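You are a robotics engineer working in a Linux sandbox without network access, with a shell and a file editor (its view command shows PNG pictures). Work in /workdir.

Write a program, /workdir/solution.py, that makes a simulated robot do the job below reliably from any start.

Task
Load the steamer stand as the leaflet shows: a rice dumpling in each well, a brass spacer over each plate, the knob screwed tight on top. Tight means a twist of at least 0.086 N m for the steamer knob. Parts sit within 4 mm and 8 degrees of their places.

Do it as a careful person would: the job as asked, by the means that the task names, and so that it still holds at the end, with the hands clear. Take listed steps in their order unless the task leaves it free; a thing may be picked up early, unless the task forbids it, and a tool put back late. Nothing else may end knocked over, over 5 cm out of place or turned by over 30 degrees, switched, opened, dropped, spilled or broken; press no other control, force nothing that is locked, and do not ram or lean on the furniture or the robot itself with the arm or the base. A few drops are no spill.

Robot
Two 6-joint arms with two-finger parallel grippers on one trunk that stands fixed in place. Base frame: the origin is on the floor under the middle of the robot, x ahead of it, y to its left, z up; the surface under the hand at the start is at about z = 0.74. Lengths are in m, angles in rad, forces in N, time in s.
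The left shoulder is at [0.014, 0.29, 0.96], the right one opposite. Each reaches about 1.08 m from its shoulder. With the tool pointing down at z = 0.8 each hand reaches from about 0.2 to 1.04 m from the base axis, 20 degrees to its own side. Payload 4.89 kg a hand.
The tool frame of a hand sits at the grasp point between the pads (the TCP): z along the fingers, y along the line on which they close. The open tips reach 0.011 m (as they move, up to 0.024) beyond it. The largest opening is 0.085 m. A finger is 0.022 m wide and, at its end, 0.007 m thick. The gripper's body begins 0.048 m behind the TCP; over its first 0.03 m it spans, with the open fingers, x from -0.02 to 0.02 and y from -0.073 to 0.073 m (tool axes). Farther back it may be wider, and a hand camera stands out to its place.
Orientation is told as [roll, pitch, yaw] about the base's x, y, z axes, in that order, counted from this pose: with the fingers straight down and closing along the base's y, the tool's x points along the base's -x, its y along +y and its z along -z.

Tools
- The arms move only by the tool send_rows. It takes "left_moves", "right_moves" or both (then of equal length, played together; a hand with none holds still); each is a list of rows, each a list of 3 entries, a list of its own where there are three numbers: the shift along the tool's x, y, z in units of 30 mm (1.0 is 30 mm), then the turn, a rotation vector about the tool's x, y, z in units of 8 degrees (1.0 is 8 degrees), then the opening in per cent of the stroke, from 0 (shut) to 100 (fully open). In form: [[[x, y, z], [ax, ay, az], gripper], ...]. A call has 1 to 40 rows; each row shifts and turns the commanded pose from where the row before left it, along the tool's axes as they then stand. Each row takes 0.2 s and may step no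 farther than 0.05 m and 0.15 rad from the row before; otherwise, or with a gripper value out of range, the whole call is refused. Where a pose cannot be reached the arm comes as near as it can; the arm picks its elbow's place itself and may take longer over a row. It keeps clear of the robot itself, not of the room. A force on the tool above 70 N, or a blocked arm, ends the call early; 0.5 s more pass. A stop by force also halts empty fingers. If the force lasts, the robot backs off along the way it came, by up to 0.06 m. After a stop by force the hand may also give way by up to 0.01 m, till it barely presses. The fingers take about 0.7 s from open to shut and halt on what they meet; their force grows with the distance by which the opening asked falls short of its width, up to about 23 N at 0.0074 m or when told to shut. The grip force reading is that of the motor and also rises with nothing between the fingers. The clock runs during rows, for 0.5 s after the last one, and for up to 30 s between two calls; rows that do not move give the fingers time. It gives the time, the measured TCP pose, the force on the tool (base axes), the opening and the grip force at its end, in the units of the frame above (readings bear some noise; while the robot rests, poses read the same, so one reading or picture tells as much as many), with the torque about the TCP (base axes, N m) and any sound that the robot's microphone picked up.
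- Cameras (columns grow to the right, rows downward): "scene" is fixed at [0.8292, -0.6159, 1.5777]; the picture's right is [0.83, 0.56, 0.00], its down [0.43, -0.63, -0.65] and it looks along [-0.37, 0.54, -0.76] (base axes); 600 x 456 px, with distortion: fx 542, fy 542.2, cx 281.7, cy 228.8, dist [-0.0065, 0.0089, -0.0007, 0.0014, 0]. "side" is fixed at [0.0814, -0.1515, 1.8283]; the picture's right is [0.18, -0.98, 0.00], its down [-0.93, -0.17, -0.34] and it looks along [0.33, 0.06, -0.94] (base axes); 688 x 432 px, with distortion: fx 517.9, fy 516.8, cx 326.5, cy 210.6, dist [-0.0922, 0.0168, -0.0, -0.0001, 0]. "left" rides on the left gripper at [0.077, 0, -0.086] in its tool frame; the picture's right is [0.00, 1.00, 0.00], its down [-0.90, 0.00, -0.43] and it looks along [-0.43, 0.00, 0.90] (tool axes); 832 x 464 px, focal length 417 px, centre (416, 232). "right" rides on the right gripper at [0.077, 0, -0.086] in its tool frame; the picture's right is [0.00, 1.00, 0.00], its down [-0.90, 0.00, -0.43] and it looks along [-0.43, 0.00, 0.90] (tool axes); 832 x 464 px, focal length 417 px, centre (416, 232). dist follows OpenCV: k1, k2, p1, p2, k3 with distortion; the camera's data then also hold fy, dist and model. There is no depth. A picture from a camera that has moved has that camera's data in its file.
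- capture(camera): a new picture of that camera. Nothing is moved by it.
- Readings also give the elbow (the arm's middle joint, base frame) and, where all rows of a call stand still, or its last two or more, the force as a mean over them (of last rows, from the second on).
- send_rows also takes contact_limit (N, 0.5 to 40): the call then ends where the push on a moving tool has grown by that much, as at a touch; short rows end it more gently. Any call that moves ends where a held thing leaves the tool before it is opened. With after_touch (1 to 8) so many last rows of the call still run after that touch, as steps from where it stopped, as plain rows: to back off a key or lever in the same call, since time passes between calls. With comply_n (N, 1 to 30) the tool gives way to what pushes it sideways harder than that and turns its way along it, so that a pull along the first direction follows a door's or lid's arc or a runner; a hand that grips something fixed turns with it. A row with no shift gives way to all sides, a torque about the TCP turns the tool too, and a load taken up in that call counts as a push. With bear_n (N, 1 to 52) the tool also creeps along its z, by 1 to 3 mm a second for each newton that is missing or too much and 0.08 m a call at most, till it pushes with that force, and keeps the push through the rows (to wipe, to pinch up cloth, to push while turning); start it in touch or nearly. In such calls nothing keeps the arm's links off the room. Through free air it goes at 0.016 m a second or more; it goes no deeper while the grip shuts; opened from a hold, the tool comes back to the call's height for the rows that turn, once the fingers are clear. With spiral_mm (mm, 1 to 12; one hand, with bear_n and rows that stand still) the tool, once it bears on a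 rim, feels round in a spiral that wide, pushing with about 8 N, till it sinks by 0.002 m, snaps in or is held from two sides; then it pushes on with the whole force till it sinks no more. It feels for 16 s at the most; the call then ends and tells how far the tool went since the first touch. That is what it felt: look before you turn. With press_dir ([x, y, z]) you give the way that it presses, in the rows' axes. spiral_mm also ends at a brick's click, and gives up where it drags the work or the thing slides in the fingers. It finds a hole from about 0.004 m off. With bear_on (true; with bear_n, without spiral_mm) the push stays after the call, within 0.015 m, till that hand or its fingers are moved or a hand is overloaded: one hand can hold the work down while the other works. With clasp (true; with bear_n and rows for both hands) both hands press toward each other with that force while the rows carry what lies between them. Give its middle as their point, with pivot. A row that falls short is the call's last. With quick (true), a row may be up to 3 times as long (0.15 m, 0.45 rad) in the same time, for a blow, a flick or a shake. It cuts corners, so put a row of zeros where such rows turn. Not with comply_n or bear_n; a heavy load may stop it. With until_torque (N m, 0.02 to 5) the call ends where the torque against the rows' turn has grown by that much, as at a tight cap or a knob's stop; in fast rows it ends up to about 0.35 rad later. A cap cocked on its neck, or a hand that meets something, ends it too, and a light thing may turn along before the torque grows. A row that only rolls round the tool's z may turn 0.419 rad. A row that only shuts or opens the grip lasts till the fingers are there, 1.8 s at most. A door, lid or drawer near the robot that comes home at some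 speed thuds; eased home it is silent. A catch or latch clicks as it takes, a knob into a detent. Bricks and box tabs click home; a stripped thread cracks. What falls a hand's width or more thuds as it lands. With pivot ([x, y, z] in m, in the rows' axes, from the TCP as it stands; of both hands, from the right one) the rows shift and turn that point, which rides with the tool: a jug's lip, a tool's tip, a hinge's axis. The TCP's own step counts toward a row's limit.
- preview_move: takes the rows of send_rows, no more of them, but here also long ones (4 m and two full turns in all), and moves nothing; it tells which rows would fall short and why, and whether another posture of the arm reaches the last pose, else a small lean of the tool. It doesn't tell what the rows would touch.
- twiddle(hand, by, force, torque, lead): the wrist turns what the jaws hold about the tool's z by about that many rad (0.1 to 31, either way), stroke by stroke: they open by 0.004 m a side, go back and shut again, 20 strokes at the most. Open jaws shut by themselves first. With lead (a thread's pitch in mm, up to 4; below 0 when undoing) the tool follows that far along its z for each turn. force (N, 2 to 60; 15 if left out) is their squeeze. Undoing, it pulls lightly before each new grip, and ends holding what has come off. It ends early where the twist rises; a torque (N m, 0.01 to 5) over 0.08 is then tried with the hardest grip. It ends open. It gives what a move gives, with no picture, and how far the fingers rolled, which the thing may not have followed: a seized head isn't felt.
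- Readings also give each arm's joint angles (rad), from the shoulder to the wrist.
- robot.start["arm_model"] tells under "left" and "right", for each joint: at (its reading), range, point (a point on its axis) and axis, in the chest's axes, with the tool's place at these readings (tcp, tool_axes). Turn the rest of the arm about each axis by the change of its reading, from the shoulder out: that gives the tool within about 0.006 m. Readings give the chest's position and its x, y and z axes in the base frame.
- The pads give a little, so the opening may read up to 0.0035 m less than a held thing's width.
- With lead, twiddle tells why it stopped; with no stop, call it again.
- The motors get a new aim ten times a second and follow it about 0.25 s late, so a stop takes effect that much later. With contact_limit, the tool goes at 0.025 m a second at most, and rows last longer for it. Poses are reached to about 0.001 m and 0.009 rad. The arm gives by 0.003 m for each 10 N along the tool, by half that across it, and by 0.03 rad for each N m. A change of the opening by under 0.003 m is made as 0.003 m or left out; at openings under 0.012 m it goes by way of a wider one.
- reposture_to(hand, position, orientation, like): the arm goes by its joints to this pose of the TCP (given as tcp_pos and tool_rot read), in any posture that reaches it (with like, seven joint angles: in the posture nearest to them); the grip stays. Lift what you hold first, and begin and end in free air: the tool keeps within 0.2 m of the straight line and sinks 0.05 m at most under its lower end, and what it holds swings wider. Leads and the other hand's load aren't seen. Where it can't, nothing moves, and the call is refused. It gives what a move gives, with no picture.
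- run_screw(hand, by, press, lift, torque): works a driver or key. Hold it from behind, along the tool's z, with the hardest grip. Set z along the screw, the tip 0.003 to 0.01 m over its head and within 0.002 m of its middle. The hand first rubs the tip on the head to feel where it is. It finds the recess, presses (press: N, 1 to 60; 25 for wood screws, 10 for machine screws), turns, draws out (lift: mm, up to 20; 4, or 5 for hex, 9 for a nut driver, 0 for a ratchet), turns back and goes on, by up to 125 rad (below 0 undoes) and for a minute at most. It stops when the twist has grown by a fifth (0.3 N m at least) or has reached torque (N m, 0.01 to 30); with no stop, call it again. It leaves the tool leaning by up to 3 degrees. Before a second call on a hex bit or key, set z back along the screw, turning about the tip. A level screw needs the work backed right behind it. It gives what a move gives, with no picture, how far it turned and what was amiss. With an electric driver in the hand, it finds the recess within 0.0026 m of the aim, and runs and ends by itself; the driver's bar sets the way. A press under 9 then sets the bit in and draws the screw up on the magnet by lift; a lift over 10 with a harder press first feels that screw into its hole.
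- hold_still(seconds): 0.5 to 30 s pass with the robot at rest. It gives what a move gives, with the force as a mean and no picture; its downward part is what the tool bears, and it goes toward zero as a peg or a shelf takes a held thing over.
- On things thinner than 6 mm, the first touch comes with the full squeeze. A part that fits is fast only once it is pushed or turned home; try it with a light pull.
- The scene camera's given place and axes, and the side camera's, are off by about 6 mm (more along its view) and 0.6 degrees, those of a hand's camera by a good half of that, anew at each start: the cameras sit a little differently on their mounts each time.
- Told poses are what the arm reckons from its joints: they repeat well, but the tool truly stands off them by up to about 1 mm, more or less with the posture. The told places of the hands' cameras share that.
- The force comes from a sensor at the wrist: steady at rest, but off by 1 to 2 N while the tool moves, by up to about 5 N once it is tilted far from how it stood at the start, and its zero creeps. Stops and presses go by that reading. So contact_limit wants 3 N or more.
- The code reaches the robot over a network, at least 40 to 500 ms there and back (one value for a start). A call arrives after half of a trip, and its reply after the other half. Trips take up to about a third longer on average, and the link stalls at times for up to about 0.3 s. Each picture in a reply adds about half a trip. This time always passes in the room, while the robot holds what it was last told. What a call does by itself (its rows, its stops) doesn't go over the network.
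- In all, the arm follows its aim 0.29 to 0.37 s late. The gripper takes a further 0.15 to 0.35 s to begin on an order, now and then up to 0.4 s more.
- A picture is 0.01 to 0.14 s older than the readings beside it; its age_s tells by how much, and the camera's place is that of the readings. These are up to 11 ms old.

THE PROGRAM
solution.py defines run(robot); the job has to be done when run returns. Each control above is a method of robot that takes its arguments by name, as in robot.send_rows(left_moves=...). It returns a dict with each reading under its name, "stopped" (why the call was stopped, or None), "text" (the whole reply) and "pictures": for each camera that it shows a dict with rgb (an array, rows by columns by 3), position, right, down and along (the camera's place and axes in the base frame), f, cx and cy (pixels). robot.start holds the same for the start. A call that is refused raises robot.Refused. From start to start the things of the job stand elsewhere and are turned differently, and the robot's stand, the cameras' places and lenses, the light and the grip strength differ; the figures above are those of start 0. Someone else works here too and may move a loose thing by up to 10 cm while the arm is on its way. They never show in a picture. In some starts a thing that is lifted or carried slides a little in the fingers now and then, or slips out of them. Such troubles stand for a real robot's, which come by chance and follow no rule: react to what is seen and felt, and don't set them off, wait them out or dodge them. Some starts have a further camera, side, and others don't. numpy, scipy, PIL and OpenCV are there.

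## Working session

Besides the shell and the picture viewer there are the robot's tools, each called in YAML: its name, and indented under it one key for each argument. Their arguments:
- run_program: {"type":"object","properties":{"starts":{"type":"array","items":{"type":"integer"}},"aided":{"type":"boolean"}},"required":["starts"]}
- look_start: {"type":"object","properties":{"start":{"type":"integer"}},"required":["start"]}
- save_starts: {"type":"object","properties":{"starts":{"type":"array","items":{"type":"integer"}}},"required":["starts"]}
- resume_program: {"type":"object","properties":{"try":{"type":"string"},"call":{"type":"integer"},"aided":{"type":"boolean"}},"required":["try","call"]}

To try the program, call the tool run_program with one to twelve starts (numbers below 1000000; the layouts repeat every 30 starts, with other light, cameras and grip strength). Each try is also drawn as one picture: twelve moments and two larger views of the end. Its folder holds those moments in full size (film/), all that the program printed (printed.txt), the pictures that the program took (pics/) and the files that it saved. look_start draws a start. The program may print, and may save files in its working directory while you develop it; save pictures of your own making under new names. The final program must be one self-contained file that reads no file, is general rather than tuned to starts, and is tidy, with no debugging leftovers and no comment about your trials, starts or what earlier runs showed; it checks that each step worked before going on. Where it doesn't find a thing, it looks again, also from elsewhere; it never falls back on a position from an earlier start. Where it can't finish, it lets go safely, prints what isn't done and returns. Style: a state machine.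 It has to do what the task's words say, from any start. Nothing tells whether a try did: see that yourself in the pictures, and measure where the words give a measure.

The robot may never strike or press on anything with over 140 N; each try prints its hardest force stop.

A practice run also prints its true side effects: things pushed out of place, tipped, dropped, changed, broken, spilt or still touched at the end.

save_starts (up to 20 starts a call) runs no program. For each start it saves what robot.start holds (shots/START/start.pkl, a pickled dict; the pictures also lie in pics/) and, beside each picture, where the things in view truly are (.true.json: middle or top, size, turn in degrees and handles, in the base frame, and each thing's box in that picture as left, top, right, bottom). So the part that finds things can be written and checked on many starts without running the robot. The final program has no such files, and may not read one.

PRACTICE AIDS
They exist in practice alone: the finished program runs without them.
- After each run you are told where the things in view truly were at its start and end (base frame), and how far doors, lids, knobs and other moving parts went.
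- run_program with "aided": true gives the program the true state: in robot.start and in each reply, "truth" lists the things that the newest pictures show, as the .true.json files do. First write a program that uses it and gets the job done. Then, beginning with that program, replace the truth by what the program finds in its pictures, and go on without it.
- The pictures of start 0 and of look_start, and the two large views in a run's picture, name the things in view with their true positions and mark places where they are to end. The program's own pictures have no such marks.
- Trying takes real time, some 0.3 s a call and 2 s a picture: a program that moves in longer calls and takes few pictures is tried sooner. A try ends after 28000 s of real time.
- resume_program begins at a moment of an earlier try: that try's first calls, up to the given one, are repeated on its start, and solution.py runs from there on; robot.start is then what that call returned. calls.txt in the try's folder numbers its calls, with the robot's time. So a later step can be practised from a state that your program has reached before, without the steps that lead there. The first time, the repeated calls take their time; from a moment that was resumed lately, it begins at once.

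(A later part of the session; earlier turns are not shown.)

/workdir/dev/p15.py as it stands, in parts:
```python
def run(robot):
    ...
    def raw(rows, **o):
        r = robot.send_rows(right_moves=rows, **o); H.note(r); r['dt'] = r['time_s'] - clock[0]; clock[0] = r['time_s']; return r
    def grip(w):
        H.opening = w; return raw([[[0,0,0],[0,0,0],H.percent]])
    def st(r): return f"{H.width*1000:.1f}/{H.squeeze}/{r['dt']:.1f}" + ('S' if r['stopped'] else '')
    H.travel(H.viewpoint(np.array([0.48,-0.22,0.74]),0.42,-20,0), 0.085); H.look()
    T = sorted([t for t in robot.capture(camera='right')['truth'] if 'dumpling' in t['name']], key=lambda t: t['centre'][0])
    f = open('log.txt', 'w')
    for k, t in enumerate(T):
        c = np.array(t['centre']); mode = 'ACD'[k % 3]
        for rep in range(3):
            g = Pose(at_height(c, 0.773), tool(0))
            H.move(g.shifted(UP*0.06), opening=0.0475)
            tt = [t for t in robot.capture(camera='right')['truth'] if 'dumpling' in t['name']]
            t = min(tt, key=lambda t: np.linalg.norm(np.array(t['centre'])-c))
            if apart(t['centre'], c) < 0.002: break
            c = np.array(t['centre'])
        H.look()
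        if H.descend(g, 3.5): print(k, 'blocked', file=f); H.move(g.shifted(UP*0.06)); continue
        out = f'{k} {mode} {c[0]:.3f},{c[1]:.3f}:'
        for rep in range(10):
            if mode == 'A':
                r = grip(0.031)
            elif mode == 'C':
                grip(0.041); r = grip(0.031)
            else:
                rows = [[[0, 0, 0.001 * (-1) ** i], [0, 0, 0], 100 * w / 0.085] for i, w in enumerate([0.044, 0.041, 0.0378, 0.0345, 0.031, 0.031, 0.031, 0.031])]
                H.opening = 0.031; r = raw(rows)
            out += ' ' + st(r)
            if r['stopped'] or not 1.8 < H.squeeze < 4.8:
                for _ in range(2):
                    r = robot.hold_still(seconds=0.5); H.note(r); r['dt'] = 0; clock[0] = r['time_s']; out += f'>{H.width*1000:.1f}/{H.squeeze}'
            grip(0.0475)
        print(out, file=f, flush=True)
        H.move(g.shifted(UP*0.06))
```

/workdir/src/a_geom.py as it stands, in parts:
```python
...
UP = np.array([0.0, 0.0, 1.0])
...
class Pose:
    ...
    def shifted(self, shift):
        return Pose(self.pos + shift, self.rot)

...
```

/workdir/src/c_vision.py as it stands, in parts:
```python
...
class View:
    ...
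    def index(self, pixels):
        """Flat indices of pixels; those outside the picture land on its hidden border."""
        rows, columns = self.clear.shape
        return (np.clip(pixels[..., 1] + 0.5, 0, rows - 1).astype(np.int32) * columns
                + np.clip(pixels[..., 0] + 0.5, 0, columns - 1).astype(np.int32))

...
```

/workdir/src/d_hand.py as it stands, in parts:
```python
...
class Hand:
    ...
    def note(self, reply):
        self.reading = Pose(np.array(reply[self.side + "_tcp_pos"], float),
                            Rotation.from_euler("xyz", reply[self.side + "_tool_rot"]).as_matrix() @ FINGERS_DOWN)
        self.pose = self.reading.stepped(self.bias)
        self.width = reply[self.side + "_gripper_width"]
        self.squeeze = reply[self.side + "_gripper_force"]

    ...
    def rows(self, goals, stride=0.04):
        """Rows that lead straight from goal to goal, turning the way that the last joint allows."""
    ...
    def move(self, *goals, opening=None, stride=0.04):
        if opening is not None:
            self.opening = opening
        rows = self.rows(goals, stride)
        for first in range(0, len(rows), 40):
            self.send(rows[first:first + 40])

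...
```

```bash
cd /workdir; python3 - <<'EOF'
s=open('dev/p15.py').read()
a=s.index("        out = f'{k} {mode}"); b=s.index("        print(out, file=f")
s=s[:a]+'''        ask = (0.0325, 0.0335, 0.0345)[k % 3]
        out = f'{k} {ask} yaw={t["yaw"]}:'
        for rep in range(12):
            r = grip(ask)
            if r['stopped'] or rep in (0, 11) or r['dt'] > 1.9: out += ' ' + st(r)
            else: out += f' {H.squeeze}'
            r = robot.hold_still(seconds=0.5); H.note(r); clock[0] = r['time_s']
            if abs(H.width - ask - 0.0005) > 0.0015 or H.squeeze > 4 or r['stopped']: out += f'>{H.width*1000:.1f}/{H.squeeze}'
            if rep == 11:
                r = raw(H.rows([g.shifted(UP*0.02)], 0.015)); out += ' lift ' + st(r)
                tt = [t for t in robot.capture(camera='right')['truth'] if 'dumpling' in t['name']]
                t = min(tt, key=lambda t: np.linalg.norm(np.array(t['centre'])-c)); out += f" dz={1000*(t['centre'][2]-c[2]):.0f}"
                raw(H.rows([g.shifted(UP*0.002)], 0.015))
            grip(0.0475)
'''+s[b:]
open('dev/p16.py','w').write(s)
EOF
cat src/a_geom.py src/b_shapes.py src/c_vision.py src/d_hand.py dev/p16.py > solution.py
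```

```text
(no output)
```

run_program:
  starts: [23,5]
  aided: true

```text
start 23: the program ran to its end; ended at 507 s after 400 calls; force stops 0; side effects: dumpling broken; picture: runs/016_start23/film.png
truly, at the start (base frame, m): steamer stand middle [0.498, 0.0, 0.819], turned -92.0 degrees; steamer plate middle [0.37, 0.376, 0.762], turned -90.0 degrees; rice dumpling middle [0.309, -0.137, 0.761], turned -106.0 degrees; rice dumpling middle [0.412, -0.222, 0.761], turned 128.0 degrees; rice dumpling middle [0.412, -0.294, 0.761], turned 165.0 degrees; brass spacer middle [0.359, -0.136, 0.753], turned 36.0 degrees; steamer plate middle [0.37, 0.206, 0.762], turned -70.0 degrees; rice dumpling middle [0.472, -0.133, 0.761], turned -30.0 degrees; rice dumpling middle [0.481, -0.221, 0.761], turned 128.0 degrees; rice dumpling middle [0.515, -0.286, 0.761], turned 105.0 degrees; brass spacer middle [0.357, -0.206, 0.753], turned -177.0 degrees; steamer plate middle [0.532, 0.291, 0.762], turned -50.0 degrees; rice dumpling middle [0.574, -0.151, 0.761], turned -135.0 degrees; rice dumpling middle [0.55, -0.22, 0.761], turned 128.0 degrees; rice dumpling middle [0.576, -0.32, 0.761], turned -32.0 degrees; brass spacer middle [0.317, -0.213, 0.753], turned -38.0 degrees
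truly, at the end (base frame, m): steamer stand middle [0.498, 0.0, 0.819], turned -92.0 degrees; steamer plate middle [0.37, 0.376, 0.762], turned -90.0 degrees; rice dumpling middle [0.305, -0.135, 0.761], turned -104.0 degrees; rice dumpling middle [0.41, -0.219, 0.761], turned 133.0 degrees; rice dumpling middle [0.412, -0.292, 0.761], turned 166.0 degrees; brass spacer middle [0.356, -0.134, 0.753], turned 37.0 degrees; steamer plate middle [0.37, 0.206, 0.762], turned -70.0 degrees; rice dumpling middle [0.469, -0.129, 0.761], turned -29.0 degrees; rice dumpling middle [0.481, -0.216, 0.761], turned 130.0 degrees; rice dumpling middle [0.516, -0.282, 0.761], turned 106.0 degrees; brass spacer middle [0.356, -0.204, 0.753], turned -176.0 degrees; steamer plate middle [0.532, 0.291, 0.762], turned -50.0 degrees; rice dumpling middle [0.571, -0.144, 0.761], turned -134.0 degrees; rice dumpling middle [0.549, -0.214, 0.761], turned 131.0 degrees; rice dumpling middle [0.575, -0.32, 0.761], turned -42.0 degrees; brass spacer middle [0.316, -0.212, 0.753], turned -37.0 degrees

start 5: the program ran to its end; ended at 533 s after 402 calls; force stops 0; side effects: none; picture: runs/016_start5/film.png
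truly, at the start (base frame, m): steamer stand middle [0.478, 0.042, 0.819], turned -170.0 degrees; steamer plate middle [0.32, 0.422, 0.762], turned -96.0 degrees; rice dumpling middle [0.36, -0.109, 0.761], turned -22.0 degrees; rice dumpling middle [0.37, -0.175, 0.761], turned 127.0 degrees; rice dumpling middle [0.321, -0.272, 0.761], turned -65.0 degrees; brass spacer middle [0.294, -0.075, 0.753], turned -147.0 degrees; steamer plate middle [0.303, 0.253, 0.762], turned -76.0 degrees; rice dumpling middle [0.439, -0.103, 0.761], turned 90.0 degrees; rice dumpling middle [0.439, -0.175, 0.761], turned 127.0 degrees; rice dumpling middle [0.439, -0.247, 0.761], turned 164.0 degrees; brass spacer middle [0.292, -0.145, 0.753], turned 90.0 degrees; steamer plate middle [0.473, 0.321, 0.762], turned -56.0 degrees; rice dumpling middle [0.514, -0.074, 0.761], turned -50.0 degrees; rice dumpling middle [0.501, -0.163, 0.761], turned 17.0 degrees; rice dumpling middle [0.508, -0.265, 0.761], turned -127.0 degrees; brass spacer middle [0.292, -0.199, 0.753], turned 90.0 degrees
truly, at the end (base frame, m): steamer stand middle [0.478, 0.042, 0.819], turned -170.0 degrees; steamer plate middle [0.32, 0.422, 0.762], turned -96.0 degrees; rice dumpling middle [0.359, -0.107, 0.761], turned -14.0 degrees; rice dumpling middle [0.369, -0.174, 0.761], turned 129.0 degrees; rice dumpling middle [0.319, -0.271, 0.761], turned -73.0 degrees; brass spacer middle [0.294, -0.075, 0.753], turned -147.0 degrees; steamer plate middle [0.303, 0.253, 0.762], turned -76.0 degrees; rice dumpling middle [0.439, -0.101, 0.761], turned 90.0 degrees; rice dumpling middle [0.439, -0.174, 0.761], turned 132.0 degrees; rice dumpling middle [0.439, -0.247, 0.761], turned 165.0 degrees; brass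 spacer middle [0.292, -0.145, 0.753], turned 90.0 degrees; steamer plate middle [0.473, 0.321, 0.762], turned -56.0 degrees; rice dumpling middle [0.514, -0.073, 0.761], turned -45.0 degrees; rice dumpling middle [0.5, -0.162, 0.761], turned 15.0 degrees; rice dumpling middle [0.504, -0.236, 0.761], turned -121.0 degrees; brass spacer middle [0.292, -0.199, 0.753], turned 90.0 degrees
```

```bash
cd /workdir; cat runs/016_start23/log.txt; echo; cat runs/016_start5/log.txt
```

```text
0 0.0325 yaw=-106.0: 33.1/1.2/12.5 2.2 1.7 2.4 2.2 1.7 2.0 2.6 1.6 1.9 1.4 32.4/3.1/1.5 lift 32.4/2.4/1.1 dz=20
1 0.0335 yaw=128.0: 34.0/1.9/7.6 42.8/0.9/2.2S 2.7 1.9 2.3 34.3/1.2/2.0S 2.2 33.6/0.9/2.5S 35.5/1.7/1.9S 1.9 1.8 34.0/0.5/2.0S lift 34.0/1.3/1.1 dz=20
2 0.0345 yaw=165.0: 35.2/0.4/7.0 1.3 0.6 0.3 0.7 0.1 0.2 0.9 0.4 0.3 0.6 34.8/0.0/1.9S lift 35.2/0.4/1.2 dz=21
3 0.0325 yaw=-30.0: 33.6/2.7/7.7 33.1/1.5/2.1S 32.9/0.5/1.8S 32.9/0.3/2.1S 1.2 32.9/0.0/2.0S 0.8 1.0 0.9 2.3 2.9 32.9/0.0/2.0S lift 33.1/0.0/1.1 dz=22
4 0.0335 yaw=128.0: 34.0/2.0/7.4 1.5 2.3 2.1 1.4 34.3/0.3/2.2S 1.5 34.0/0.6/1.9S 33.6/1.1/2.1S 1.3 33.6/1.4/1.9S 34.0/1.0/1.4 lift 34.0/0.7/1.2 dz=22
5 0.0345 yaw=105.0: 35.2/0.4/7.2 0.5 0.5 0.9 0.4 1.0 0.7 0.6 0.9 0.3 0.6 35.2/1.1/1.4 lift 35.2/1.0/1.2 dz=21
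6 0.0325 yaw=128.0: 33.6/2.2/7.3 3.0 2.4 2.5 42.0/0.0/1.9S 2.5 1.5 37.2/1.4/2.0S 3.0 1.8 1.6 32.4/2.8/1.4 lift 32.4/2.4/1.1 dz=21
7 0.0335 yaw=-135.0: 33.1/1.7/7.2 1.8 1.6 34.0/0.9/2.1S 33.6/0.4/2.1S 0.2 0.8 0.5 1.0 0.8 0.6 34.0/1.1/1.3 lift 34.0/0.8/1.1 dz=19
8 0.0345 yaw=-32.0: 34.3/3.3/7.7 2.8 35.2/1.7/2.4S 1.3 2.2 44.4/0.1/1.9S>29.3/0.1 34.8/0.3/1.8S 34.8/0.1/2.0S 0.8 1.0 1.0 35.2/0.8/1.3 lift 35.2/1.2/1.1 dz=19

0 0.0325 yaw=-65.0: 33.5/2.7/13.3 3.1 2.5 3.0 2.9 3.3 2.6 3.2 3.5 2.8 3.9 33.1/3.2/1.8 lift 33.1/2.4/1.2 dz=19
1 0.0335 yaw=-22.0: 34.3/1.0/8.8S 34.3/1.5/2.2S 2.2 1.8 33.9/1.8/2.3S 33.9/1.5/2.3S 29.3/14.5/2.1 1.7 1.1 34.3/1.0/2.0S 2.1 33.9/0.8/1.6 lift 33.9/1.7/1.1 dz=20
2 0.0345 yaw=127.0: 34.7/1.0/8.0S 0.9 34.7/0.7/2.0S 1.0 37.8/0.1/2.4S 1.1 44.5/0.0/2.0S 1.3 35.1/0.1/2.2S 1.1 0.9 35.9/2.5/1.8S lift 35.1/1.1/1.2 dz=22
3 0.0325 yaw=90.0: 33.5/2.7/7.7 3.1 2.7 2.7 33.9/2.5/2.2 2.4 2.6 2.4 3.1 3.0 3.2 33.5/2.7/1.6 lift 33.5/2.9/1.2 dz=20
4 0.0335 yaw=127.0: 33.9/2.6/7.2 1.8 2.0 34.3/1.6/2.5 34.3/2.3/2.2 2.4 1.9 34.3/2.2/2.1S 33.9/1.7/2.0S 1.7>33.9/10.0 34.3/1.2/2.4 43.3/0.2/1.9S lift 33.9/1.4/1.2 dz=19
5 0.0345 yaw=164.0: 35.1/0.3/7.5 0.8 0.4 0.6 0.8 0.9 0.5 0.1 0.5 0.5 1.0 35.1/1.1/1.4 lift 35.1/0.9/1.1 dz=19
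6 0.0325 yaw=17.0: 33.5/2.3/8.6 2.5 42.1/0.1/2.3S 2.9 33.1/2.0/2.3 2.9 33.1/2.0/2.2 2.4 42.1/0.1/2.1S 2.2 33.1/2.1/2.4S 32.8/1.9/1.6 lift 32.8/2.5/1.2 dz=19
7 0.0335 yaw=-121.0: 34.7/2.0/9.0 2.3 34.3/1.7/2.2 34.3/1.7/2.5 2.4 34.3/2.1/2.4 2.5 34.3/2.0/2.3S 2.5 1.8>43.3/0.0 2.3 34.3/1.5/2.6 lift 34.3/1.9/1.1 dz=21
8 0.0345 yaw=-50.0: 35.1/0.8/9.1S 0.6 0.5 1.1 0.6 0.9 1.9 1.8 1.3 1.1 1.7 34.7/1.0/1.6 lift 34.7/0.8/1.2 dz=18
```

```bash
cd /workdir; sed -e 's/(0.0325, 0.0335, 0.0345)/(0.0302, 0.0292, 0.0282)/' -e 's/if abs(H.width - ask - 0.0005) > 0.0015 or H.squeeze > 4 or/if abs(H.width - w0) > 0.0007 or H.squeeze > 7 or/' -e 's/            r = grip(ask)/            r = grip(ask); w0 = H.width/' -e "s/else: out += f' {H.squeeze}'/else: out += f' {H.width*1000:.1f}\/{H.squeeze}'/" dev/p16.py > dev/p17.py; cat src/a_geom.py src/b_shapes.py src/c_vision.py src/d_hand.py dev/p17.py > solution.py; tail -22 solution.py
```

```text
            tt = [t for t in robot.capture(camera='right')['truth'] if 'dumpling' in t['name']]
            t = min(tt, key=lambda t: np.linalg.norm(np.array(t['centre'])-c))
            if apart(t['centre'], c) < 0.002: break
            c = np.array(t['centre'])
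        H.look()
        if H.descend(g, 3.5): print(k, 'blocked', file=f); H.move(g.shifted(UP*0.06)); continue
        ask = (0.0302, 0.0292, 0.0282)[k % 3]
        out = f'{k} {ask} yaw={t["yaw"]}:'
        for rep in range(12):
            r = grip(ask); w0 = H.width
            if r['stopped'] or rep in (0, 11) or r['dt'] > 1.9: out += ' ' + st(r)
            else: out += f' {H.width*1000:.1f}/{H.squeeze}'
            r = robot.hold_still(seconds=0.5); H.note(r); clock[0] = r['time_s']
            if abs(H.width - w0) > 0.0007 or H.squeeze > 7 or r['stopped']: out += f'>{H.width*1000:.1f}/{H.squeeze}'
            if rep == 11:
                r = raw(H.rows([g.shifted(UP*0.02)], 0.015)); out += ' lift ' + st(r)
                tt = [t for t in robot.capture(camera='right')['truth'] if 'dumpling' in t['name']]
                t = min(tt, key=lambda t: np.linalg.norm(np.array(t['centre'])-c)); out += f" dz={1000*(t['centre'][2]-c[2]):.0f}"
                raw(H.rows([g.shifted(UP*0.002)], 0.015))
            grip(0.0475)
        print(out, file=f, flush=True)
        H.move(g.shifted(UP*0.06))
```

run_program:
  starts: [23,5]
  aided: true

```text
start 23: the program ran to its end; ended at 530 s after 400 calls; force stops 0; side effects: dumpling broken; dumpling broken; dumpling broken; dumpling broken; dumpling broken; picture: runs/017_start23/film.png
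truly, at the start (base frame, m): steamer stand middle [0.498, 0.0, 0.819], turned -92.0 degrees; steamer plate middle [0.37, 0.376, 0.762], turned -90.0 degrees; rice dumpling middle [0.309, -0.137, 0.761], turned -106.0 degrees; rice dumpling middle [0.412, -0.222, 0.761], turned 128.0 degrees; rice dumpling middle [0.412, -0.294, 0.761], turned 165.0 degrees; brass spacer middle [0.359, -0.136, 0.753], turned 36.0 degrees; steamer plate middle [0.37, 0.206, 0.762], turned -70.0 degrees; rice dumpling middle [0.472, -0.133, 0.761], turned -30.0 degrees; rice dumpling middle [0.481, -0.221, 0.761], turned 128.0 degrees; rice dumpling middle [0.515, -0.286, 0.761], turned 105.0 degrees; brass spacer middle [0.357, -0.206, 0.753], turned -177.0 degrees; steamer plate middle [0.532, 0.291, 0.762], turned -50.0 degrees; rice dumpling middle [0.574, -0.151, 0.761], turned -135.0 degrees; rice dumpling middle [0.55, -0.22, 0.761], turned 128.0 degrees; rice dumpling middle [0.576, -0.32, 0.761], turned -32.0 degrees; brass spacer middle [0.317, -0.213, 0.753], turned -38.0 degrees
truly, at the end (base frame, m): steamer stand middle [0.498, 0.0, 0.819], turned -92.0 degrees; steamer plate middle [0.37, 0.376, 0.762], turned -90.0 degrees; rice dumpling middle [0.306, -0.134, 0.761], turned -104.0 degrees; rice dumpling middle [0.411, -0.22, 0.761], turned 132.0 degrees; rice dumpling middle [0.412, -0.291, 0.761], turned 166.0 degrees; brass spacer middle [0.357, -0.135, 0.753], turned 37.0 degrees; steamer plate middle [0.37, 0.206, 0.762], turned -70.0 degrees; rice dumpling middle [0.47, -0.128, 0.761], turned -28.0 degrees; rice dumpling middle [0.48, -0.217, 0.761], turned 132.0 degrees; rice dumpling middle [0.516, -0.282, 0.761], turned 106.0 degrees; brass spacer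 middle [0.357, -0.205, 0.753], turned -176.0 degrees; steamer plate middle [0.532, 0.291, 0.762], turned -50.0 degrees; rice dumpling middle [0.57, -0.146, 0.761], turned -134.0 degrees; rice dumpling middle [0.549, -0.215, 0.761], turned 131.0 degrees; rice dumpling middle [0.576, -0.319, 0.761], turned -33.0 degrees; brass spacer middle [0.317, -0.212, 0.753], turned -37.0 degrees

start 5: the program ran to its end; ended at 517 s after 400 calls; force stops 0; side effects: none; picture: runs/017_start5/film.png
truly, at the start (base frame, m): steamer stand middle [0.478, 0.042, 0.819], turned -170.0 degrees; steamer plate middle [0.32, 0.422, 0.762], turned -96.0 degrees; rice dumpling middle [0.36, -0.109, 0.761], turned -22.0 degrees; rice dumpling middle [0.37, -0.175, 0.761], turned 127.0 degrees; rice dumpling middle [0.321, -0.272, 0.761], turned -65.0 degrees; brass spacer middle [0.294, -0.075, 0.753], turned -147.0 degrees; steamer plate middle [0.303, 0.253, 0.762], turned -76.0 degrees; rice dumpling middle [0.439, -0.103, 0.761], turned 90.0 degrees; rice dumpling middle [0.439, -0.175, 0.761], turned 127.0 degrees; rice dumpling middle [0.439, -0.247, 0.761], turned 164.0 degrees; brass spacer middle [0.292, -0.145, 0.753], turned 90.0 degrees; steamer plate middle [0.473, 0.321, 0.762], turned -56.0 degrees; rice dumpling middle [0.514, -0.074, 0.761], turned -50.0 degrees; rice dumpling middle [0.501, -0.163, 0.761], turned 17.0 degrees; rice dumpling middle [0.508, -0.265, 0.761], turned -127.0 degrees; brass spacer middle [0.292, -0.199, 0.753], turned 90.0 degrees
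truly, at the end (base frame, m): steamer stand middle [0.478, 0.042, 0.819], turned -170.0 degrees; steamer plate middle [0.32, 0.422, 0.762], turned -96.0 degrees; rice dumpling middle [0.359, -0.108, 0.761], turned -16.0 degrees; rice dumpling middle [0.37, -0.174, 0.761], turned 132.0 degrees; rice dumpling middle [0.321, -0.271, 0.761], turned -67.0 degrees; brass spacer middle [0.295, -0.075, 0.753], turned -147.0 degrees; steamer plate middle [0.303, 0.253, 0.762], turned -76.0 degrees; rice dumpling middle [0.438, -0.103, 0.761], turned 90.0 degrees; rice dumpling middle [0.439, -0.174, 0.761], turned 131.0 degrees; rice dumpling middle [0.439, -0.248, 0.761], turned 165.0 degrees; brass spacer middle [0.292, -0.145, 0.753], turned 90.0 degrees; steamer plate middle [0.473, 0.321, 0.762], turned -56.0 degrees; rice dumpling middle [0.514, -0.073, 0.761], turned -45.0 degrees; rice dumpling middle [0.501, -0.162, 0.761], turned 15.0 degrees; rice dumpling middle [0.509, -0.264, 0.761], turned -128.0 degrees; brass spacer middle [0.292, -0.199, 0.753], turned 90.0 degrees
```

```bash
cd /workdir; cat runs/017_start23/log.txt; echo; cat runs/017_start5/log.txt
```

```text
0 0.0302 yaw=-106.0: 31.6/2.6/12.5 31.6/3.1 31.6/3.3 31.6/2.8 30.7/4.0/2.1 31.2/3.9 31.2/4.2 30.4/10.3>31.2/2.4 30.7/1.4 30.7/2.1 34.3/1.3/2.0S>30.7/1.6 30.4/2.3/1.7 lift 30.4/2.4/1.1 dz=19
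1 0.0292 yaw=128.0: 31.2/5.8/8.3 31.6/5.9/2.1 30.7/5.3/2.0 30.7/5.6/2.1 30.7/5.8/2.0 30.7/6.1/2.0 30.7/6.0/2.2 30.7/5.6/2.0 30.7/5.3/2.1 30.7/5.8/2.1 30.7/5.4/2.2 30.7/5.9/2.1 lift 30.7/5.1/1.2 dz=19
2 0.0282 yaw=165.0: 30.0/6.2/8.2 30.4/5.0 30.4/5.5 30.0/6.5/2.2 30.4/4.8 30.4/5.5 30.7/8.7/2.4S 30.0/3.1/2.1>29.3/7.4 30.0/5.2/2.4S 28.3/2.3 29.3/2.0 28.3/3.0/1.6 lift 28.3/2.2/1.1 dz=20
3 0.0302 yaw=-30.0: 31.9/4.1/7.7 31.6/5.3/2.3 31.9/4.4 31.6/4.9/2.0 31.9/4.7 31.6/5.4/2.2 32.4/4.0 30.7/8.3/2.0>31.9/5.6 31.2/3.3 31.2/3.8 31.2/3.2 30.7/3.7/1.6 lift 30.7/3.5/1.2 dz=19
4 0.0292 yaw=128.0: 31.6/4.3/7.2 31.2/4.9/2.0 31.6/5.6/2.1 31.2/5.0/1.9 31.2/5.5/2.2 31.6/4.7 30.7/10.0>39.1/0.1 30.4/3.0 30.4/2.6 30.0/3.1 30.7/2.8 30.4/3.0/1.3 lift 30.4/2.5/1.1 dz=21
5 0.0282 yaw=105.0: 30.4/5.9/7.1 29.3/0.1/2.6S 28.3/1.7 28.8/1.2 29.3/0.4/1.9S 28.3/2.1 28.8/0.7 27.6/2.4 27.6/2.7 28.8/0.4/2.1S 28.3/1.2 28.8/0.5/1.3 lift 28.8/1.1/1.1 dz=20
6 0.0302 yaw=128.0: 31.9/4.7/7.7 30.4/8.0/2.2>33.1/8.9 31.6/4.3 28.3/21.2/2.1>31.2/4.1 31.2/2.9 31.2/2.9 30.7/3.3 31.2/2.3 31.2/2.3 31.2/2.9 31.2/2.9 30.4/3.7/1.5 lift 30.4/3.8/1.1 dz=19
7 0.0292 yaw=-135.0: 30.7/4.0/7.1 31.2/3.4 30.4/3.2/2.5S 30.4/4.3/2.2 30.7/4.8 30.4/5.3/2.0 30.7/4.4 30.4/4.5/2.0 30.7/4.2 30.4/5.0/2.0 30.7/3.9 31.6/6.2/2.2S>30.4/15.3 lift 30.7/3.9/1.7 dz=19
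8 0.0282 yaw=-32.0: 30.4/8.1/8.4>30.4/8.4 30.4/7.0/1.9>30.4/7.4 30.7/6.6/2.1>30.7/7.1 30.7/6.8 30.4/7.1/2.0>30.4/7.5 30.0/12.0 26.0/21.3>29.5/5.5 29.3/2.2 29.3/2.4 37.9/0.0/2.2S>29.3/1.8 29.3/2.8 29.3/3.2/1.5 lift 29.3/2.3/1.1 dz=18

0 0.0302 yaw=-65.0: 32.4/4.8/13.5 32.4/3.8 32.0/4.9 32.4/4.0 32.0/5.1 32.4/4.3 32.0/5.0 32.4/4.0 32.0/4.5 32.4/4.2 32.0/4.8 32.4/4.4/1.8 lift 32.4/4.5/1.2 dz=18
1 0.0292 yaw=-22.0: 31.6/5.8/8.0 31.6/5.5 32.0/5.3 31.6/5.1 31.6/5.5 31.6/6.2 31.6/5.7 31.2/5.1 32.0/4.5 31.6/5.0 31.2/5.3 31.6/4.3/1.3 lift 31.6/4.3/1.2 dz=19
2 0.0282 yaw=127.0: 31.2/7.0/7.9>31.2/7.3 31.6/6.8 30.8/6.7/2.2 31.2/6.7 31.2/6.5 31.2/6.4 31.2/6.4 31.2/6.1 31.2/6.2 31.2/6.1 31.2/6.3 31.2/6.7/1.6 lift 31.2/5.7/1.2 dz=19
3 0.0302 yaw=90.0: 32.8/4.6/7.5 32.4/5.1 32.8/4.1 32.4/5.8 32.8/4.2 32.4/5.4 32.8/3.7 32.4/4.8 32.8/4.1 32.4/4.8 32.8/3.8 32.4/5.6/1.3 lift 32.4/5.5/1.1 dz=19
4 0.0292 yaw=127.0: 32.0/5.1/7.2 32.0/5.9 31.6/6.1 31.6/5.6 31.6/5.9/2.2 31.6/6.4 31.6/5.7 32.0/4.7 32.0/4.9 31.6/5.5 32.0/5.1 31.6/6.0/1.4 lift 31.6/5.1/1.2 dz=20
5 0.0282 yaw=164.0: 30.4/5.5/7.5 30.4/6.3 30.4/6.5 30.8/6.4 30.8/5.7 30.8/6.2 30.4/6.1 30.8/6.2 30.8/6.3 30.8/7.4 30.8/5.7 30.8/6.6/1.5 lift 30.8/6.2/1.4 dz=20
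6 0.0302 yaw=17.0: 32.0/3.2/7.9 32.0/3.7 32.0/3.7 31.6/4.8 32.0/4.6 32.0/3.4 32.0/3.3 31.6/4.6 32.0/4.1 32.0/3.7 32.0/3.2 31.6/4.7/1.4 lift 31.6/4.1/1.1 dz=20
7 0.0292 yaw=-127.0: 32.0/5.4/7.4 31.6/5.8 31.6/5.8/2.1 31.6/5.3 32.0/5.3 32.0/5.1 31.6/5.6 31.6/5.8 32.0/5.5 32.0/5.4 31.6/5.7 31.6/5.4/1.3 lift 31.6/4.9/1.1 dz=21
8 0.0282 yaw=-50.0: 31.2/7.1/8.8 30.8/5.5 30.4/6.2 30.8/6.2 30.4/5.9 30.8/6.3 30.4/6.0 30.4/6.5 30.4/6.3 30.4/5.8 30.4/6.7 30.4/6.3/1.6 lift 30.4/6.0/1.2 dz=16
```

```bash
cd /workdir; python3 - <<'EOF'
s=open('dev/p15.py').read()
a=s.index("        out = f'{k} {mode}"); b=s.index("        print(out, file=f")
s=s[:a]+'''        mode = 'WUL'[k % 3]
        out = f'{k} {mode} yaw={t["yaw"]}:'
        for rep in range(10):
            r = grip(0.031); w0 = H.width
            out += f' {H.width*1000:.1f}/{H.squeeze}' + ('S' if r['stopped'] else '') + ('L' if r['dt'] > 1.9 and rep else '')
            if mode == 'L':
                r = raw(H.rows([g.shifted(UP*0.02), g.shifted(UP*0.0005)], 0.015))
            else:
                r = robot.hold_still(seconds=0.5); H.note(r)
            if abs(H.width - w0) > 0.0007 or H.squeeze > 6 or r['stopped']: out += f'>{H.width*1000:.1f}/{H.squeeze}' + ('S' if r['stopped'] else '')
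            grip(0.0475)
            if mode == 'W': r = robot.hold_still(seconds=4); clock[0] = r['time_s']
            else:
                g2 = g.shifted(np.array([0, 0.001 * (-1) ** rep, 0]))
                raw(H.rows([g.shifted(UP*0.04), g2.shifted(UP*0.01)], 0.03)); raw(H.rows([g2], 0.005), contact_limit=6)
'''+s[b:]
open('dev/p18.py','w').write(s)
EOF
cat src/a_geom.py src/b_shapes.py src/c_vision.py src/d_hand.py dev/p18.py > solution.py
```

```text
(no output)
```

run_program:
  starts: [23]
  aided: true

```text
start 23: the program ran to its end; ended at 737 s after 469 calls; force stops 0; side effects: dumpling broken; dumpling broken; dumpling broken; dumpling broken; picture: runs/018_start23/film.png
truly, at the start (base frame, m): steamer stand middle [0.498, 0.0, 0.819], turned -92.0 degrees; steamer plate middle [0.37, 0.376, 0.762], turned -90.0 degrees; rice dumpling middle [0.309, -0.137, 0.761], turned -106.0 degrees; rice dumpling middle [0.412, -0.222, 0.761], turned 128.0 degrees; rice dumpling middle [0.412, -0.294, 0.761], turned 165.0 degrees; brass spacer middle [0.359, -0.136, 0.753], turned 36.0 degrees; steamer plate middle [0.37, 0.206, 0.762], turned -70.0 degrees; rice dumpling middle [0.472, -0.133, 0.761], turned -30.0 degrees; rice dumpling middle [0.481, -0.221, 0.761], turned 128.0 degrees; rice dumpling middle [0.515, -0.286, 0.761], turned 105.0 degrees; brass spacer middle [0.357, -0.206, 0.753], turned -177.0 degrees; steamer plate middle [0.532, 0.291, 0.762], turned -50.0 degrees; rice dumpling middle [0.574, -0.151, 0.761], turned -135.0 degrees; rice dumpling middle [0.55, -0.22, 0.761], turned 128.0 degrees; rice dumpling middle [0.576, -0.32, 0.761], turned -32.0 degrees; brass spacer middle [0.317, -0.213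, 0.753], turned -38.0 degrees
truly, at the end (base frame, m): steamer stand middle [0.498, 0.0, 0.819], turned -92.0 degrees; steamer plate middle [0.37, 0.376, 0.762], turned -90.0 degrees; rice dumpling middle [0.304, -0.132, 0.761], turned -103.0 degrees; rice dumpling middle [0.41, -0.214, 0.761], turned 136.0 degrees; rice dumpling middle [0.409, -0.287, 0.761], turned 166.0 degrees; brass spacer middle [0.355, -0.131, 0.753], turned 38.0 degrees; steamer plate middle [0.37, 0.206, 0.762], turned -70.0 degrees; rice dumpling middle [0.468, -0.125, 0.761], turned -28.0 degrees; rice dumpling middle [0.479, -0.211, 0.761], turned 136.0 degrees; rice dumpling middle [0.515, -0.277, 0.761], turned 107.0 degrees; brass spacer middle [0.356, -0.201, 0.753], turned -176.0 degrees; steamer plate middle [0.532, 0.291, 0.762], turned -50.0 degrees; rice dumpling middle [0.572, -0.138, 0.761], turned -133.0 degrees; rice dumpling middle [0.547, -0.209, 0.761], turned 132.0 degrees; rice dumpling middle [0.572, -0.318, 0.763], turned -42.0 degrees; brass spacer middle [0.316, -0.209, 0.753], turned -36.0 degrees
```

```bash
cd /workdir; cat runs/018_start23/log.txt
```

```text
0 W yaw=-106.0: 32.4/2.6 31.9/2.7 31.9/2.4 31.9/3.4 31.9/2.5 31.6/3.3 32.4/2.7 32.4/2.6 31.9/3.0 31.9/2.8
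1 U yaw=128.0: 32.4/1.5S 31.9/2.1 31.9/2.1 31.2/3.4 31.6/2.5 31.6/1.2S 40.4/0.0SL>30.7/1.7 31.2/2.3 31.6/2.0 31.2/1.9
2 L yaw=165.0: 32.4/2.7 31.9/3.1 31.9/2.9 31.9/1.0SL 31.6/2.0 31.6/1.7SL 30.7/1.9 30.7/2.1 31.2/2.2 31.6/1.5
3 W yaw=-30.0: 32.9/3.2 27.6/17.0L>31.6/0.9 30.7/2.1 30.7/1.8 31.6/1.4SL 31.6/0.5SL 31.2/1.0 31.6/1.0 31.6/0.1SL 31.2/1.1
4 U yaw=128.0: 32.9/3.6 32.9/3.3 32.9/3.5 32.4/2.9 31.9/3.0 31.9/2.7 31.9/2.8 31.2/3.5 31.9/2.9 31.9/2.6
5 L yaw=105.0: 31.9/3.0 31.9/2.6 31.6/0.6SL 31.2/1.1 31.6/0.8 31.6/0.0S 31.2/0.0SL 31.6/0.3 31.6/0.3 31.6/0.2
6 W yaw=128.0: 34.3/0.3S>29.3/22.9 37.2/1.4SL>31.6/3.4 31.9/3.6 32.9/3.4SL>34.8/0.1 31.6/2.3 31.9/0.9SL 31.9/1.8 31.2/2.4 31.6/1.7 31.2/2.3
7 U yaw=-135.0: 31.9/2.6 31.9/1.1SL 35.2/1.9SL>31.6/1.3 30.7/2.8 30.7/2.2 30.7/2.0 30.7/1.7 31.6/1.2SL 31.6/0.4S 31.6/0.1SL
8 L yaw=-32.0: 31.9/10.5>32.9/2.7S 32.4/6.2>31.9/2.9S 32.4/4.3 32.4/4.2 32.4/3.9 32.4/4.5 34.3/8.5SL>32.4/2.8 31.9/3.9 30.7/23.0>31.6/0.5S 31.9/4.7
```

```bash
cd /workdir; python3 - <<'EOF'
s=open('dev/p15.py').read()
s=s.replace("for k, t in enumerate(T):","print(list(robot.preview_move(right_moves=[[[0,0,0.1],[0,0,0],50]]).keys()))\n    for k, t in enumerate(T[3:]):")
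a=s.index("        out = f'{k} {mode}"); b=s.index("        H.move(g.shifted(UP*0.06))\n",a)
s=s[:a]+'''        for rep in range(5):
            H.opening = 0.031
            r = robot.hold_still(seconds=0.5); t0 = r['time_s']
            r = raw([[[0, 0, 0.004], [0, 0, 0], H.percent]]); trace = [r]
            while r['time_s'] - t0 < 2.6:
                r = robot.capture(camera='scene'); trace.append(r)
            print(k, rep, f"t={trace[0]['time_s']-t0:.1f}", *[f"{r['right_gripper_width']*1000:.1f}/{r['right_gripper_force']:.0f}" for r in trace], file=f, flush=True)
            H.opening = 0.0475; raw([[[0, 0, -0.004], [0, 0, 0], H.percent]]); robot.hold_still(seconds=1)
'''+s[b:]
open('dev/p19.py','w').write(s)
EOF
cat src/a_geom.py src/b_shapes.py src/c_vision.py src/d_hand.py dev/p19.py > solution.py
```

```text
(no output)
```

run_program:
  starts: [23]
  aided: true

```text
start 23: the program crashed; ended at 13 s after 12 calls; force stops 0; side effects: dumpling is still touched; picture: runs/019_start23/film.png
truly, at the start (base frame, m): steamer stand middle [0.498, 0.0, 0.819], turned -92.0 degrees; steamer plate middle [0.37, 0.376, 0.762], turned -90.0 degrees; rice dumpling middle [0.309, -0.137, 0.761], turned -106.0 degrees; rice dumpling middle [0.412, -0.222, 0.761], turned 128.0 degrees; rice dumpling middle [0.412, -0.294, 0.761], turned 165.0 degrees; brass spacer middle [0.359, -0.136, 0.753], turned 36.0 degrees; steamer plate middle [0.37, 0.206, 0.762], turned -70.0 degrees; rice dumpling middle [0.472, -0.133, 0.761], turned -30.0 degrees; rice dumpling middle [0.481, -0.221, 0.761], turned 128.0 degrees; rice dumpling middle [0.515, -0.286, 0.761], turned 105.0 degrees; brass spacer middle [0.357, -0.206, 0.753], turned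 -177.0 degrees; steamer plate middle [0.532, 0.291, 0.762], turned -50.0 degrees; rice dumpling middle [0.574, -0.151, 0.761], turned -135.0 degrees; rice dumpling middle [0.55, -0.22, 0.761], turned 128.0 degrees; rice dumpling middle [0.576, -0.32, 0.761], turned -32.0 degrees; brass spacer middle [0.317, -0.213, 0.753], turned -38.0 degrees
truly, at the end (base frame, m): steamer stand middle [0.498, 0.0, 0.819], turned -92.0 degrees; steamer plate middle [0.37, 0.376, 0.762], turned -90.0 degrees; rice dumpling middle [0.309, -0.137, 0.761], turned -106.0 degrees; rice dumpling middle [0.412, -0.222, 0.761], turned 128.0 degrees; rice dumpling middle [0.412, -0.294, 0.761], turned 165.0 degrees; brass spacer middle [0.359, -0.136, 0.753], turned 36.0 degrees; steamer plate middle [0.37, 0.206, 0.762], turned -70.0 degrees; rice dumpling middle [0.472, -0.132, 0.762], turned -30.0 degrees; rice dumpling middle [0.481, -0.221, 0.761], turned 128.0 degrees; rice dumpling middle [0.515, -0.286, 0.761], turned 105.0 degrees; brass spacer middle [0.357, -0.206, 0.753], turned -177.0 degrees; steamer plate middle [0.532, 0.291, 0.762], turned -50.0 degrees; rice dumpling middle [0.574, -0.151, 0.761], turned -135.0 degrees; rice dumpling middle [0.55, -0.22, 0.761], turned 128.0 degrees; rice dumpling middle [0.576, -0.32, 0.761], turned -32.0 degrees; brass spacer middle [0.317, -0.213, 0.753], turned -38.0 degrees
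['stopped', 'text', 'every row is in reach', 'truth', 'pictures']
Traceback (most recent call last):
  File "solution.py", line 843, in run
    while r['time_s'] - t0 < 2.6:
          ~^^^^^^^^^^
KeyError: 'time_s'
```

```bash
cd /workdir; cat runs/019_start23/printed.txt; python3 - <<'EOF'
for l in open('runs/019_start23/log.txt'):
    p=l.split(); out=p[:3]; last=None; n=0
    for x in p[3:]:
        w,g=map(float,x.split('/'))
        if last and abs(w-last[0])<0.2 and abs(g-last[1])<1.5: out[-1]+='.'
        else: out.append(x); last=(w,g)
    print(*out)
EOF
rm -rf runs/019_start23/pics
```

```text
['stopped', 'text', 'every row is in reach', 'truth', 'pictures']
Traceback (most recent call last):
  File "solution.py", line 843, in run
    while r['time_s'] - t0 < 2.6:
          ~^^^^^^^^^^
KeyError: 'time_s'
```

```bash
cd /workdir; python3 - <<'EOF'
s=open('dev/p15.py').read()
a=s.index("        out = f'{k} {mode}"); b=s.index("        H.move(g.shifted(UP*0.06))\n",a)
s=s[:a]+'''        for rep in range(7):
            H.opening = 0.031
            r = robot.hold_still(seconds=0.5); t0 = r['time_s']
            r = raw([[[0, 0, 0.004], [0, 0, 0], H.percent]]); trace = [r]
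            for _ in range(4): trace.append(robot.hold_still(seconds=0.5))
            print(k, rep, f"t={trace[0]['time_s']-t0:.1f}" + 'S' * bool(r['stopped']), *[f"{r['right_gripper_width']*1000:.1f}/{r['right_gripper_force']:.1f}" for r in trace], file=f, flush=True)
            H.opening = 0.0475; raw([[[0, 0, -0.004], [0, 0, 0], H.percent]] + [[[0,0,0],[0,0,0],H.percent]] * 3)
'''+s[b:]
open('dev/p19.py','w').write(s)
EOF
cat src/a_geom.py src/b_shapes.py src/c_vision.py src/d_hand.py dev/p19.py > solution.py
```

```text
(no output)
```

run_program:
  starts: [23]
  aided: true

```text
start 23: the program ran to its end; ended at 628 s after 490 calls; force stops 0; side effects: dumpling broken; dumpling broken; dumpling broken; picture: runs/020_start23/film.png
truly, at the start (base frame, m): steamer stand middle [0.498, 0.0, 0.819], turned -92.0 degrees; steamer plate middle [0.37, 0.376, 0.762], turned -90.0 degrees; rice dumpling middle [0.309, -0.137, 0.761], turned -106.0 degrees; rice dumpling middle [0.412, -0.222, 0.761], turned 128.0 degrees; rice dumpling middle [0.412, -0.294, 0.761], turned 165.0 degrees; brass spacer middle [0.359, -0.136, 0.753], turned 36.0 degrees; steamer plate middle [0.37, 0.206, 0.762], turned -70.0 degrees; rice dumpling middle [0.472, -0.133, 0.761], turned -30.0 degrees; rice dumpling middle [0.481, -0.221, 0.761], turned 128.0 degrees; rice dumpling middle [0.515, -0.286, 0.761], turned 105.0 degrees; brass spacer middle [0.357, -0.206, 0.753], turned -177.0 degrees; steamer plate middle [0.532, 0.291, 0.762], turned -50.0 degrees; rice dumpling middle [0.574, -0.151, 0.761], turned -135.0 degrees; rice dumpling middle [0.55, -0.22, 0.761], turned 128.0 degrees; rice dumpling middle [0.576, -0.32, 0.761], turned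 -32.0 degrees; brass spacer middle [0.317, -0.213, 0.753], turned -38.0 degrees
truly, at the end (base frame, m): steamer stand middle [0.498, 0.0, 0.819], turned -92.0 degrees; steamer plate middle [0.37, 0.376, 0.762], turned -90.0 degrees; rice dumpling middle [0.305, -0.135, 0.761], turned -104.0 degrees; rice dumpling middle [0.41, -0.217, 0.761], turned 132.0 degrees; rice dumpling middle [0.412, -0.29, 0.761], turned 166.0 degrees; brass spacer middle [0.356, -0.134, 0.753], turned 37.0 degrees; steamer plate middle [0.37, 0.206, 0.762], turned -70.0 degrees; rice dumpling middle [0.469, -0.128, 0.761], turned -29.0 degrees; rice dumpling middle [0.479, -0.216, 0.761], turned 131.0 degrees; rice dumpling middle [0.515, -0.281, 0.761], turned 106.0 degrees; brass spacer middle [0.356, -0.204, 0.753], turned -176.0 degrees; steamer plate middle [0.532, 0.291, 0.762], turned -50.0 degrees; rice dumpling middle [0.571, -0.143, 0.761], turned -134.0 degrees; rice dumpling middle [0.548, -0.214, 0.761], turned 132.0 degrees; rice dumpling middle [0.575, -0.321, 0.762], turned -43.0 degrees; brass spacer middle [0.316, -0.211, 0.753], turned -37.0 degrees
```

```bash
cd /workdir; cat runs/020_start23/log.txt
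```

```text
0 0 t=1.9 30.7/0.0 32.4/2.3 32.4/1.6 32.4/2.1 32.4/2.5
0 1 t=1.6 31.9/2.9 31.9/2.6 31.9/2.0 31.9/2.2 31.9/2.6
0 2 t=1.4 31.9/3.1 31.9/3.0 31.9/2.3 31.9/2.9 31.9/2.6
0 3 t=1.6 31.9/3.4 31.9/2.7 31.9/2.8 31.9/2.9 31.9/2.8
0 4 t=1.5 31.9/2.2 31.9/3.2 31.9/2.8 31.9/2.3 31.9/3.0
0 5 t=1.5 31.9/2.7 31.9/2.7 31.9/3.4 31.9/2.6 31.9/2.7
0 6 t=2.0S 31.9/0.7 31.9/1.2 31.9/1.1 31.9/0.6 31.9/0.6
1 0 t=2.2 32.4/4.0 32.4/4.0 32.4/3.5 32.4/3.6 32.4/3.5
1 1 t=1.3 32.4/3.4 32.4/3.9 32.4/4.0 32.4/4.2 32.4/3.8
1 2 t=2.2 31.9/3.9 31.9/4.1 31.9/4.2 31.9/4.0 31.9/3.7
1 3 t=1.3 30.0/22.6 31.9/0.6 31.9/1.5 31.9/1.7 31.9/1.3
1 4 t=1.3 31.6/2.0 31.6/2.0 31.6/2.2 31.6/2.3 31.6/2.0
1 5 t=1.3 31.6/2.5 31.6/2.0 31.6/1.9 31.6/2.1 31.6/2.2
1 6 t=2.1S 32.9/4.5 31.6/1.8 31.6/1.2 31.6/1.8 31.6/1.5
2 0 t=2.0 31.9/2.3 32.4/2.6 32.4/2.8 32.4/2.9 32.4/2.4
2 1 t=1.5 31.9/2.7 31.9/2.7 31.9/2.6 31.9/2.4 31.9/2.8
2 2 t=1.3 31.9/3.3 31.9/2.7 31.9/2.9 31.9/2.6 31.9/3.1
2 3 t=1.3 31.9/2.4 31.9/2.6 31.9/2.7 31.9/2.8 31.9/3.0
2 4 t=1.3 31.9/2.5 31.9/2.6 31.9/2.1 31.9/2.9 31.9/2.6
2 5 t=2.3S 31.9/0.0 31.9/0.7 31.9/0.8 31.9/0.7 31.9/0.7
2 6 t=1.3 31.6/1.6 31.6/1.5 31.6/1.0 31.6/1.3 31.6/1.7
3 0 t=2.0 31.9/4.1 31.9/3.8 31.9/3.9 31.9/4.4 31.9/3.7
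3 1 t=2.5S 36.7/1.6 32.4/3.1 32.4/3.8 32.4/3.4 32.4/3.2
3 2 t=1.5 32.4/3.4 32.4/3.4 32.4/3.5 32.4/3.8 32.4/3.6
3 3 t=1.3 32.9/2.8 32.4/3.1 32.4/3.7 32.4/3.0 32.4/3.5
3 4 t=1.6 32.9/2.9 32.9/3.0 32.9/3.7 32.9/3.4 32.9/3.7
3 5 t=1.5 32.9/3.2 32.9/2.7 32.9/3.3 32.9/3.4 32.9/3.7
3 6 t=1.3 32.9/2.8 32.9/3.2 32.9/2.9 32.9/2.8 32.9/2.6
4 0 t=1.3 32.9/3.4 32.9/2.8 32.9/3.2 32.9/2.9 32.9/3.6
4 1 t=1.5 32.9/3.3 32.9/3.5 32.9/3.1 32.9/2.9 32.9/3.1
4 2 t=1.3 32.9/3.5 32.9/3.9 32.9/3.5 32.9/3.7 32.9/3.0
4 3 t=2.2 31.9/3.8 32.4/4.1 32.4/3.9 32.4/4.6 31.9/3.9
4 4 t=1.5 31.6/14.3 32.9/3.3 31.9/2.0 31.9/1.9 31.9/1.9
4 5 t=1.5 31.9/1.7 31.9/2.2 31.9/1.8 31.9/2.3 31.9/1.7
4 6 t=1.7 31.6/2.3 31.6/2.4 31.6/2.4 31.6/2.4 31.6/2.2
5 0 t=1.3 31.9/2.7 31.9/2.7 31.9/2.8 31.9/2.7 31.9/2.6
5 1 t=1.3 31.9/3.7 31.9/3.1 31.9/2.8 31.9/2.7 31.9/2.7
5 2 t=1.5 31.9/3.2 31.9/3.1 31.9/3.4 31.9/2.5 31.9/2.7
5 3 t=1.3 31.9/4.2 31.9/3.3 31.9/3.5 31.9/3.8 31.9/3.7
5 4 t=1.6 30.7/4.5 30.7/4.4 30.7/4.2 30.7/4.5 30.7/4.2
5 5 t=2.2S 38.9/1.4 31.2/1.9 31.2/0.8 31.2/1.2 31.2/1.3
5 6 t=2.3S 39.1/1.4 31.2/1.3 31.2/1.6 31.2/0.9 31.2/1.7
6 0 t=2.2 32.4/4.2 32.4/4.2 32.4/4.1 32.4/3.9 32.4/4.6
6 1 t=1.3 32.4/3.7 32.4/4.8 32.4/3.8 32.4/3.7 32.4/3.9
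6 2 t=1.3 32.9/3.6 32.9/3.5 32.9/3.4 32.9/4.0 32.9/3.5
6 3 t=1.5 31.2/13.7 32.9/6.0 31.9/2.1 31.9/1.6 31.9/1.7
6 4 t=1.3 31.6/2.6 31.6/2.8 31.6/2.7 31.6/2.4 31.6/1.9
6 5 t=1.5 31.2/2.7 31.2/2.6 31.2/2.5 31.2/2.7 31.2/2.8
6 6 t=1.3 31.6/2.1 31.6/2.0 31.6/1.9 31.6/2.3 31.6/2.0
7 0 t=2.2S 31.9/0.4 31.9/1.0 31.9/1.1 31.9/0.4 31.9/0.6
7 1 t=1.3 31.2/1.2 31.2/1.2 31.2/1.5 31.2/0.9 31.2/0.7
7 2 t=2.4S 31.2/0.6 31.2/0.6 31.2/1.5 31.2/1.2 31.2/1.5
7 3 t=2.0S 31.6/1.0 31.6/1.2 31.6/1.6 31.6/0.5 31.6/1.7
7 4 t=1.5 30.4/2.3 30.4/2.4 30.4/2.0 30.4/1.8 30.4/2.0
7 5 t=2.0S 34.8/0.1 31.6/1.4 31.6/1.2 31.6/1.2 31.6/0.7
7 6 t=1.3 30.7/2.9 30.4/2.0 30.4/2.2 30.4/2.4 30.4/2.1
8 0 t=1.5 32.4/5.5 32.4/6.0 32.4/5.3 32.4/5.8 32.4/5.8
8 1 t=1.3 31.9/10.8 32.4/3.1 31.2/2.7 31.2/2.4 31.2/3.3
8 2 t=1.5 31.9/3.9 31.9/3.8 31.9/3.7 31.9/3.3 31.9/2.9
8 3 t=2.5S 32.4/2.4 31.9/2.3 31.9/2.0 31.9/2.9 31.9/2.4
8 4 t=1.3 32.4/3.7 31.9/3.4 31.9/3.2 31.9/2.8 31.9/3.0
8 5 t=1.5 31.9/3.0 31.9/2.9 31.9/3.1 31.9/2.3 31.9/2.8
8 6 t=1.3 31.6/2.9 31.9/2.7 31.6/2.7 31.6/2.9 31.6/2.8
```

```bash
cd /workdir; python3 - <<'EOF'
s=open('dev/p15.py').read()
a=s.index("        out = f'{k} {mode}"); b=s.index("        print(out, file=f")
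s=s[:a]+'''        mode = ('M1', 'M2', 'M3')[k % 3]
        out = f'{k} {mode}:'
        P = lambda w: 100 * w / 0.085
        for rep in range(9):
            if mode != 'M3': raw(H.rows([g.shifted(-UP*0.002)], 0.005))
            clock[0] = robot.hold_still(seconds=0.5)['time_s']
            if mode == 'M1': rows = [[[0, 0, -0.001/0.03], [0, 0, 0], P(0.031)]] * 8
            elif mode == 'M2': rows = [[[0, 0, -0.001/0.03], [0, 0, 0], P(w)] for w in [0.0285] * 2 + [0.0317] * 6]
            else: rows = [[[0, 0, -0.001/0.03], [0, 0, 0], P(0.031)]]
            H.opening = rows[-1][2] * 0.085 / 100
            r = raw(rows); out += ' | ' + st(r)
            for _ in range(3 if mode == 'M3' else 1):
                r = robot.hold_still(seconds=0.5); H.note(r); out += f' {H.width*1000:.1f}/{H.squeeze:.1f}'
            raw(H.rows([g.shifted(UP*0.0003)], 0.003))
            grip(0.0475)
'''+s[b:]
open('dev/p21.py','w').write(s)
EOF
cat src/a_geom.py src/b_shapes.py src/c_vision.py src/d_hand.py dev/p21.py > solution.py
```

```text
(no output)
```

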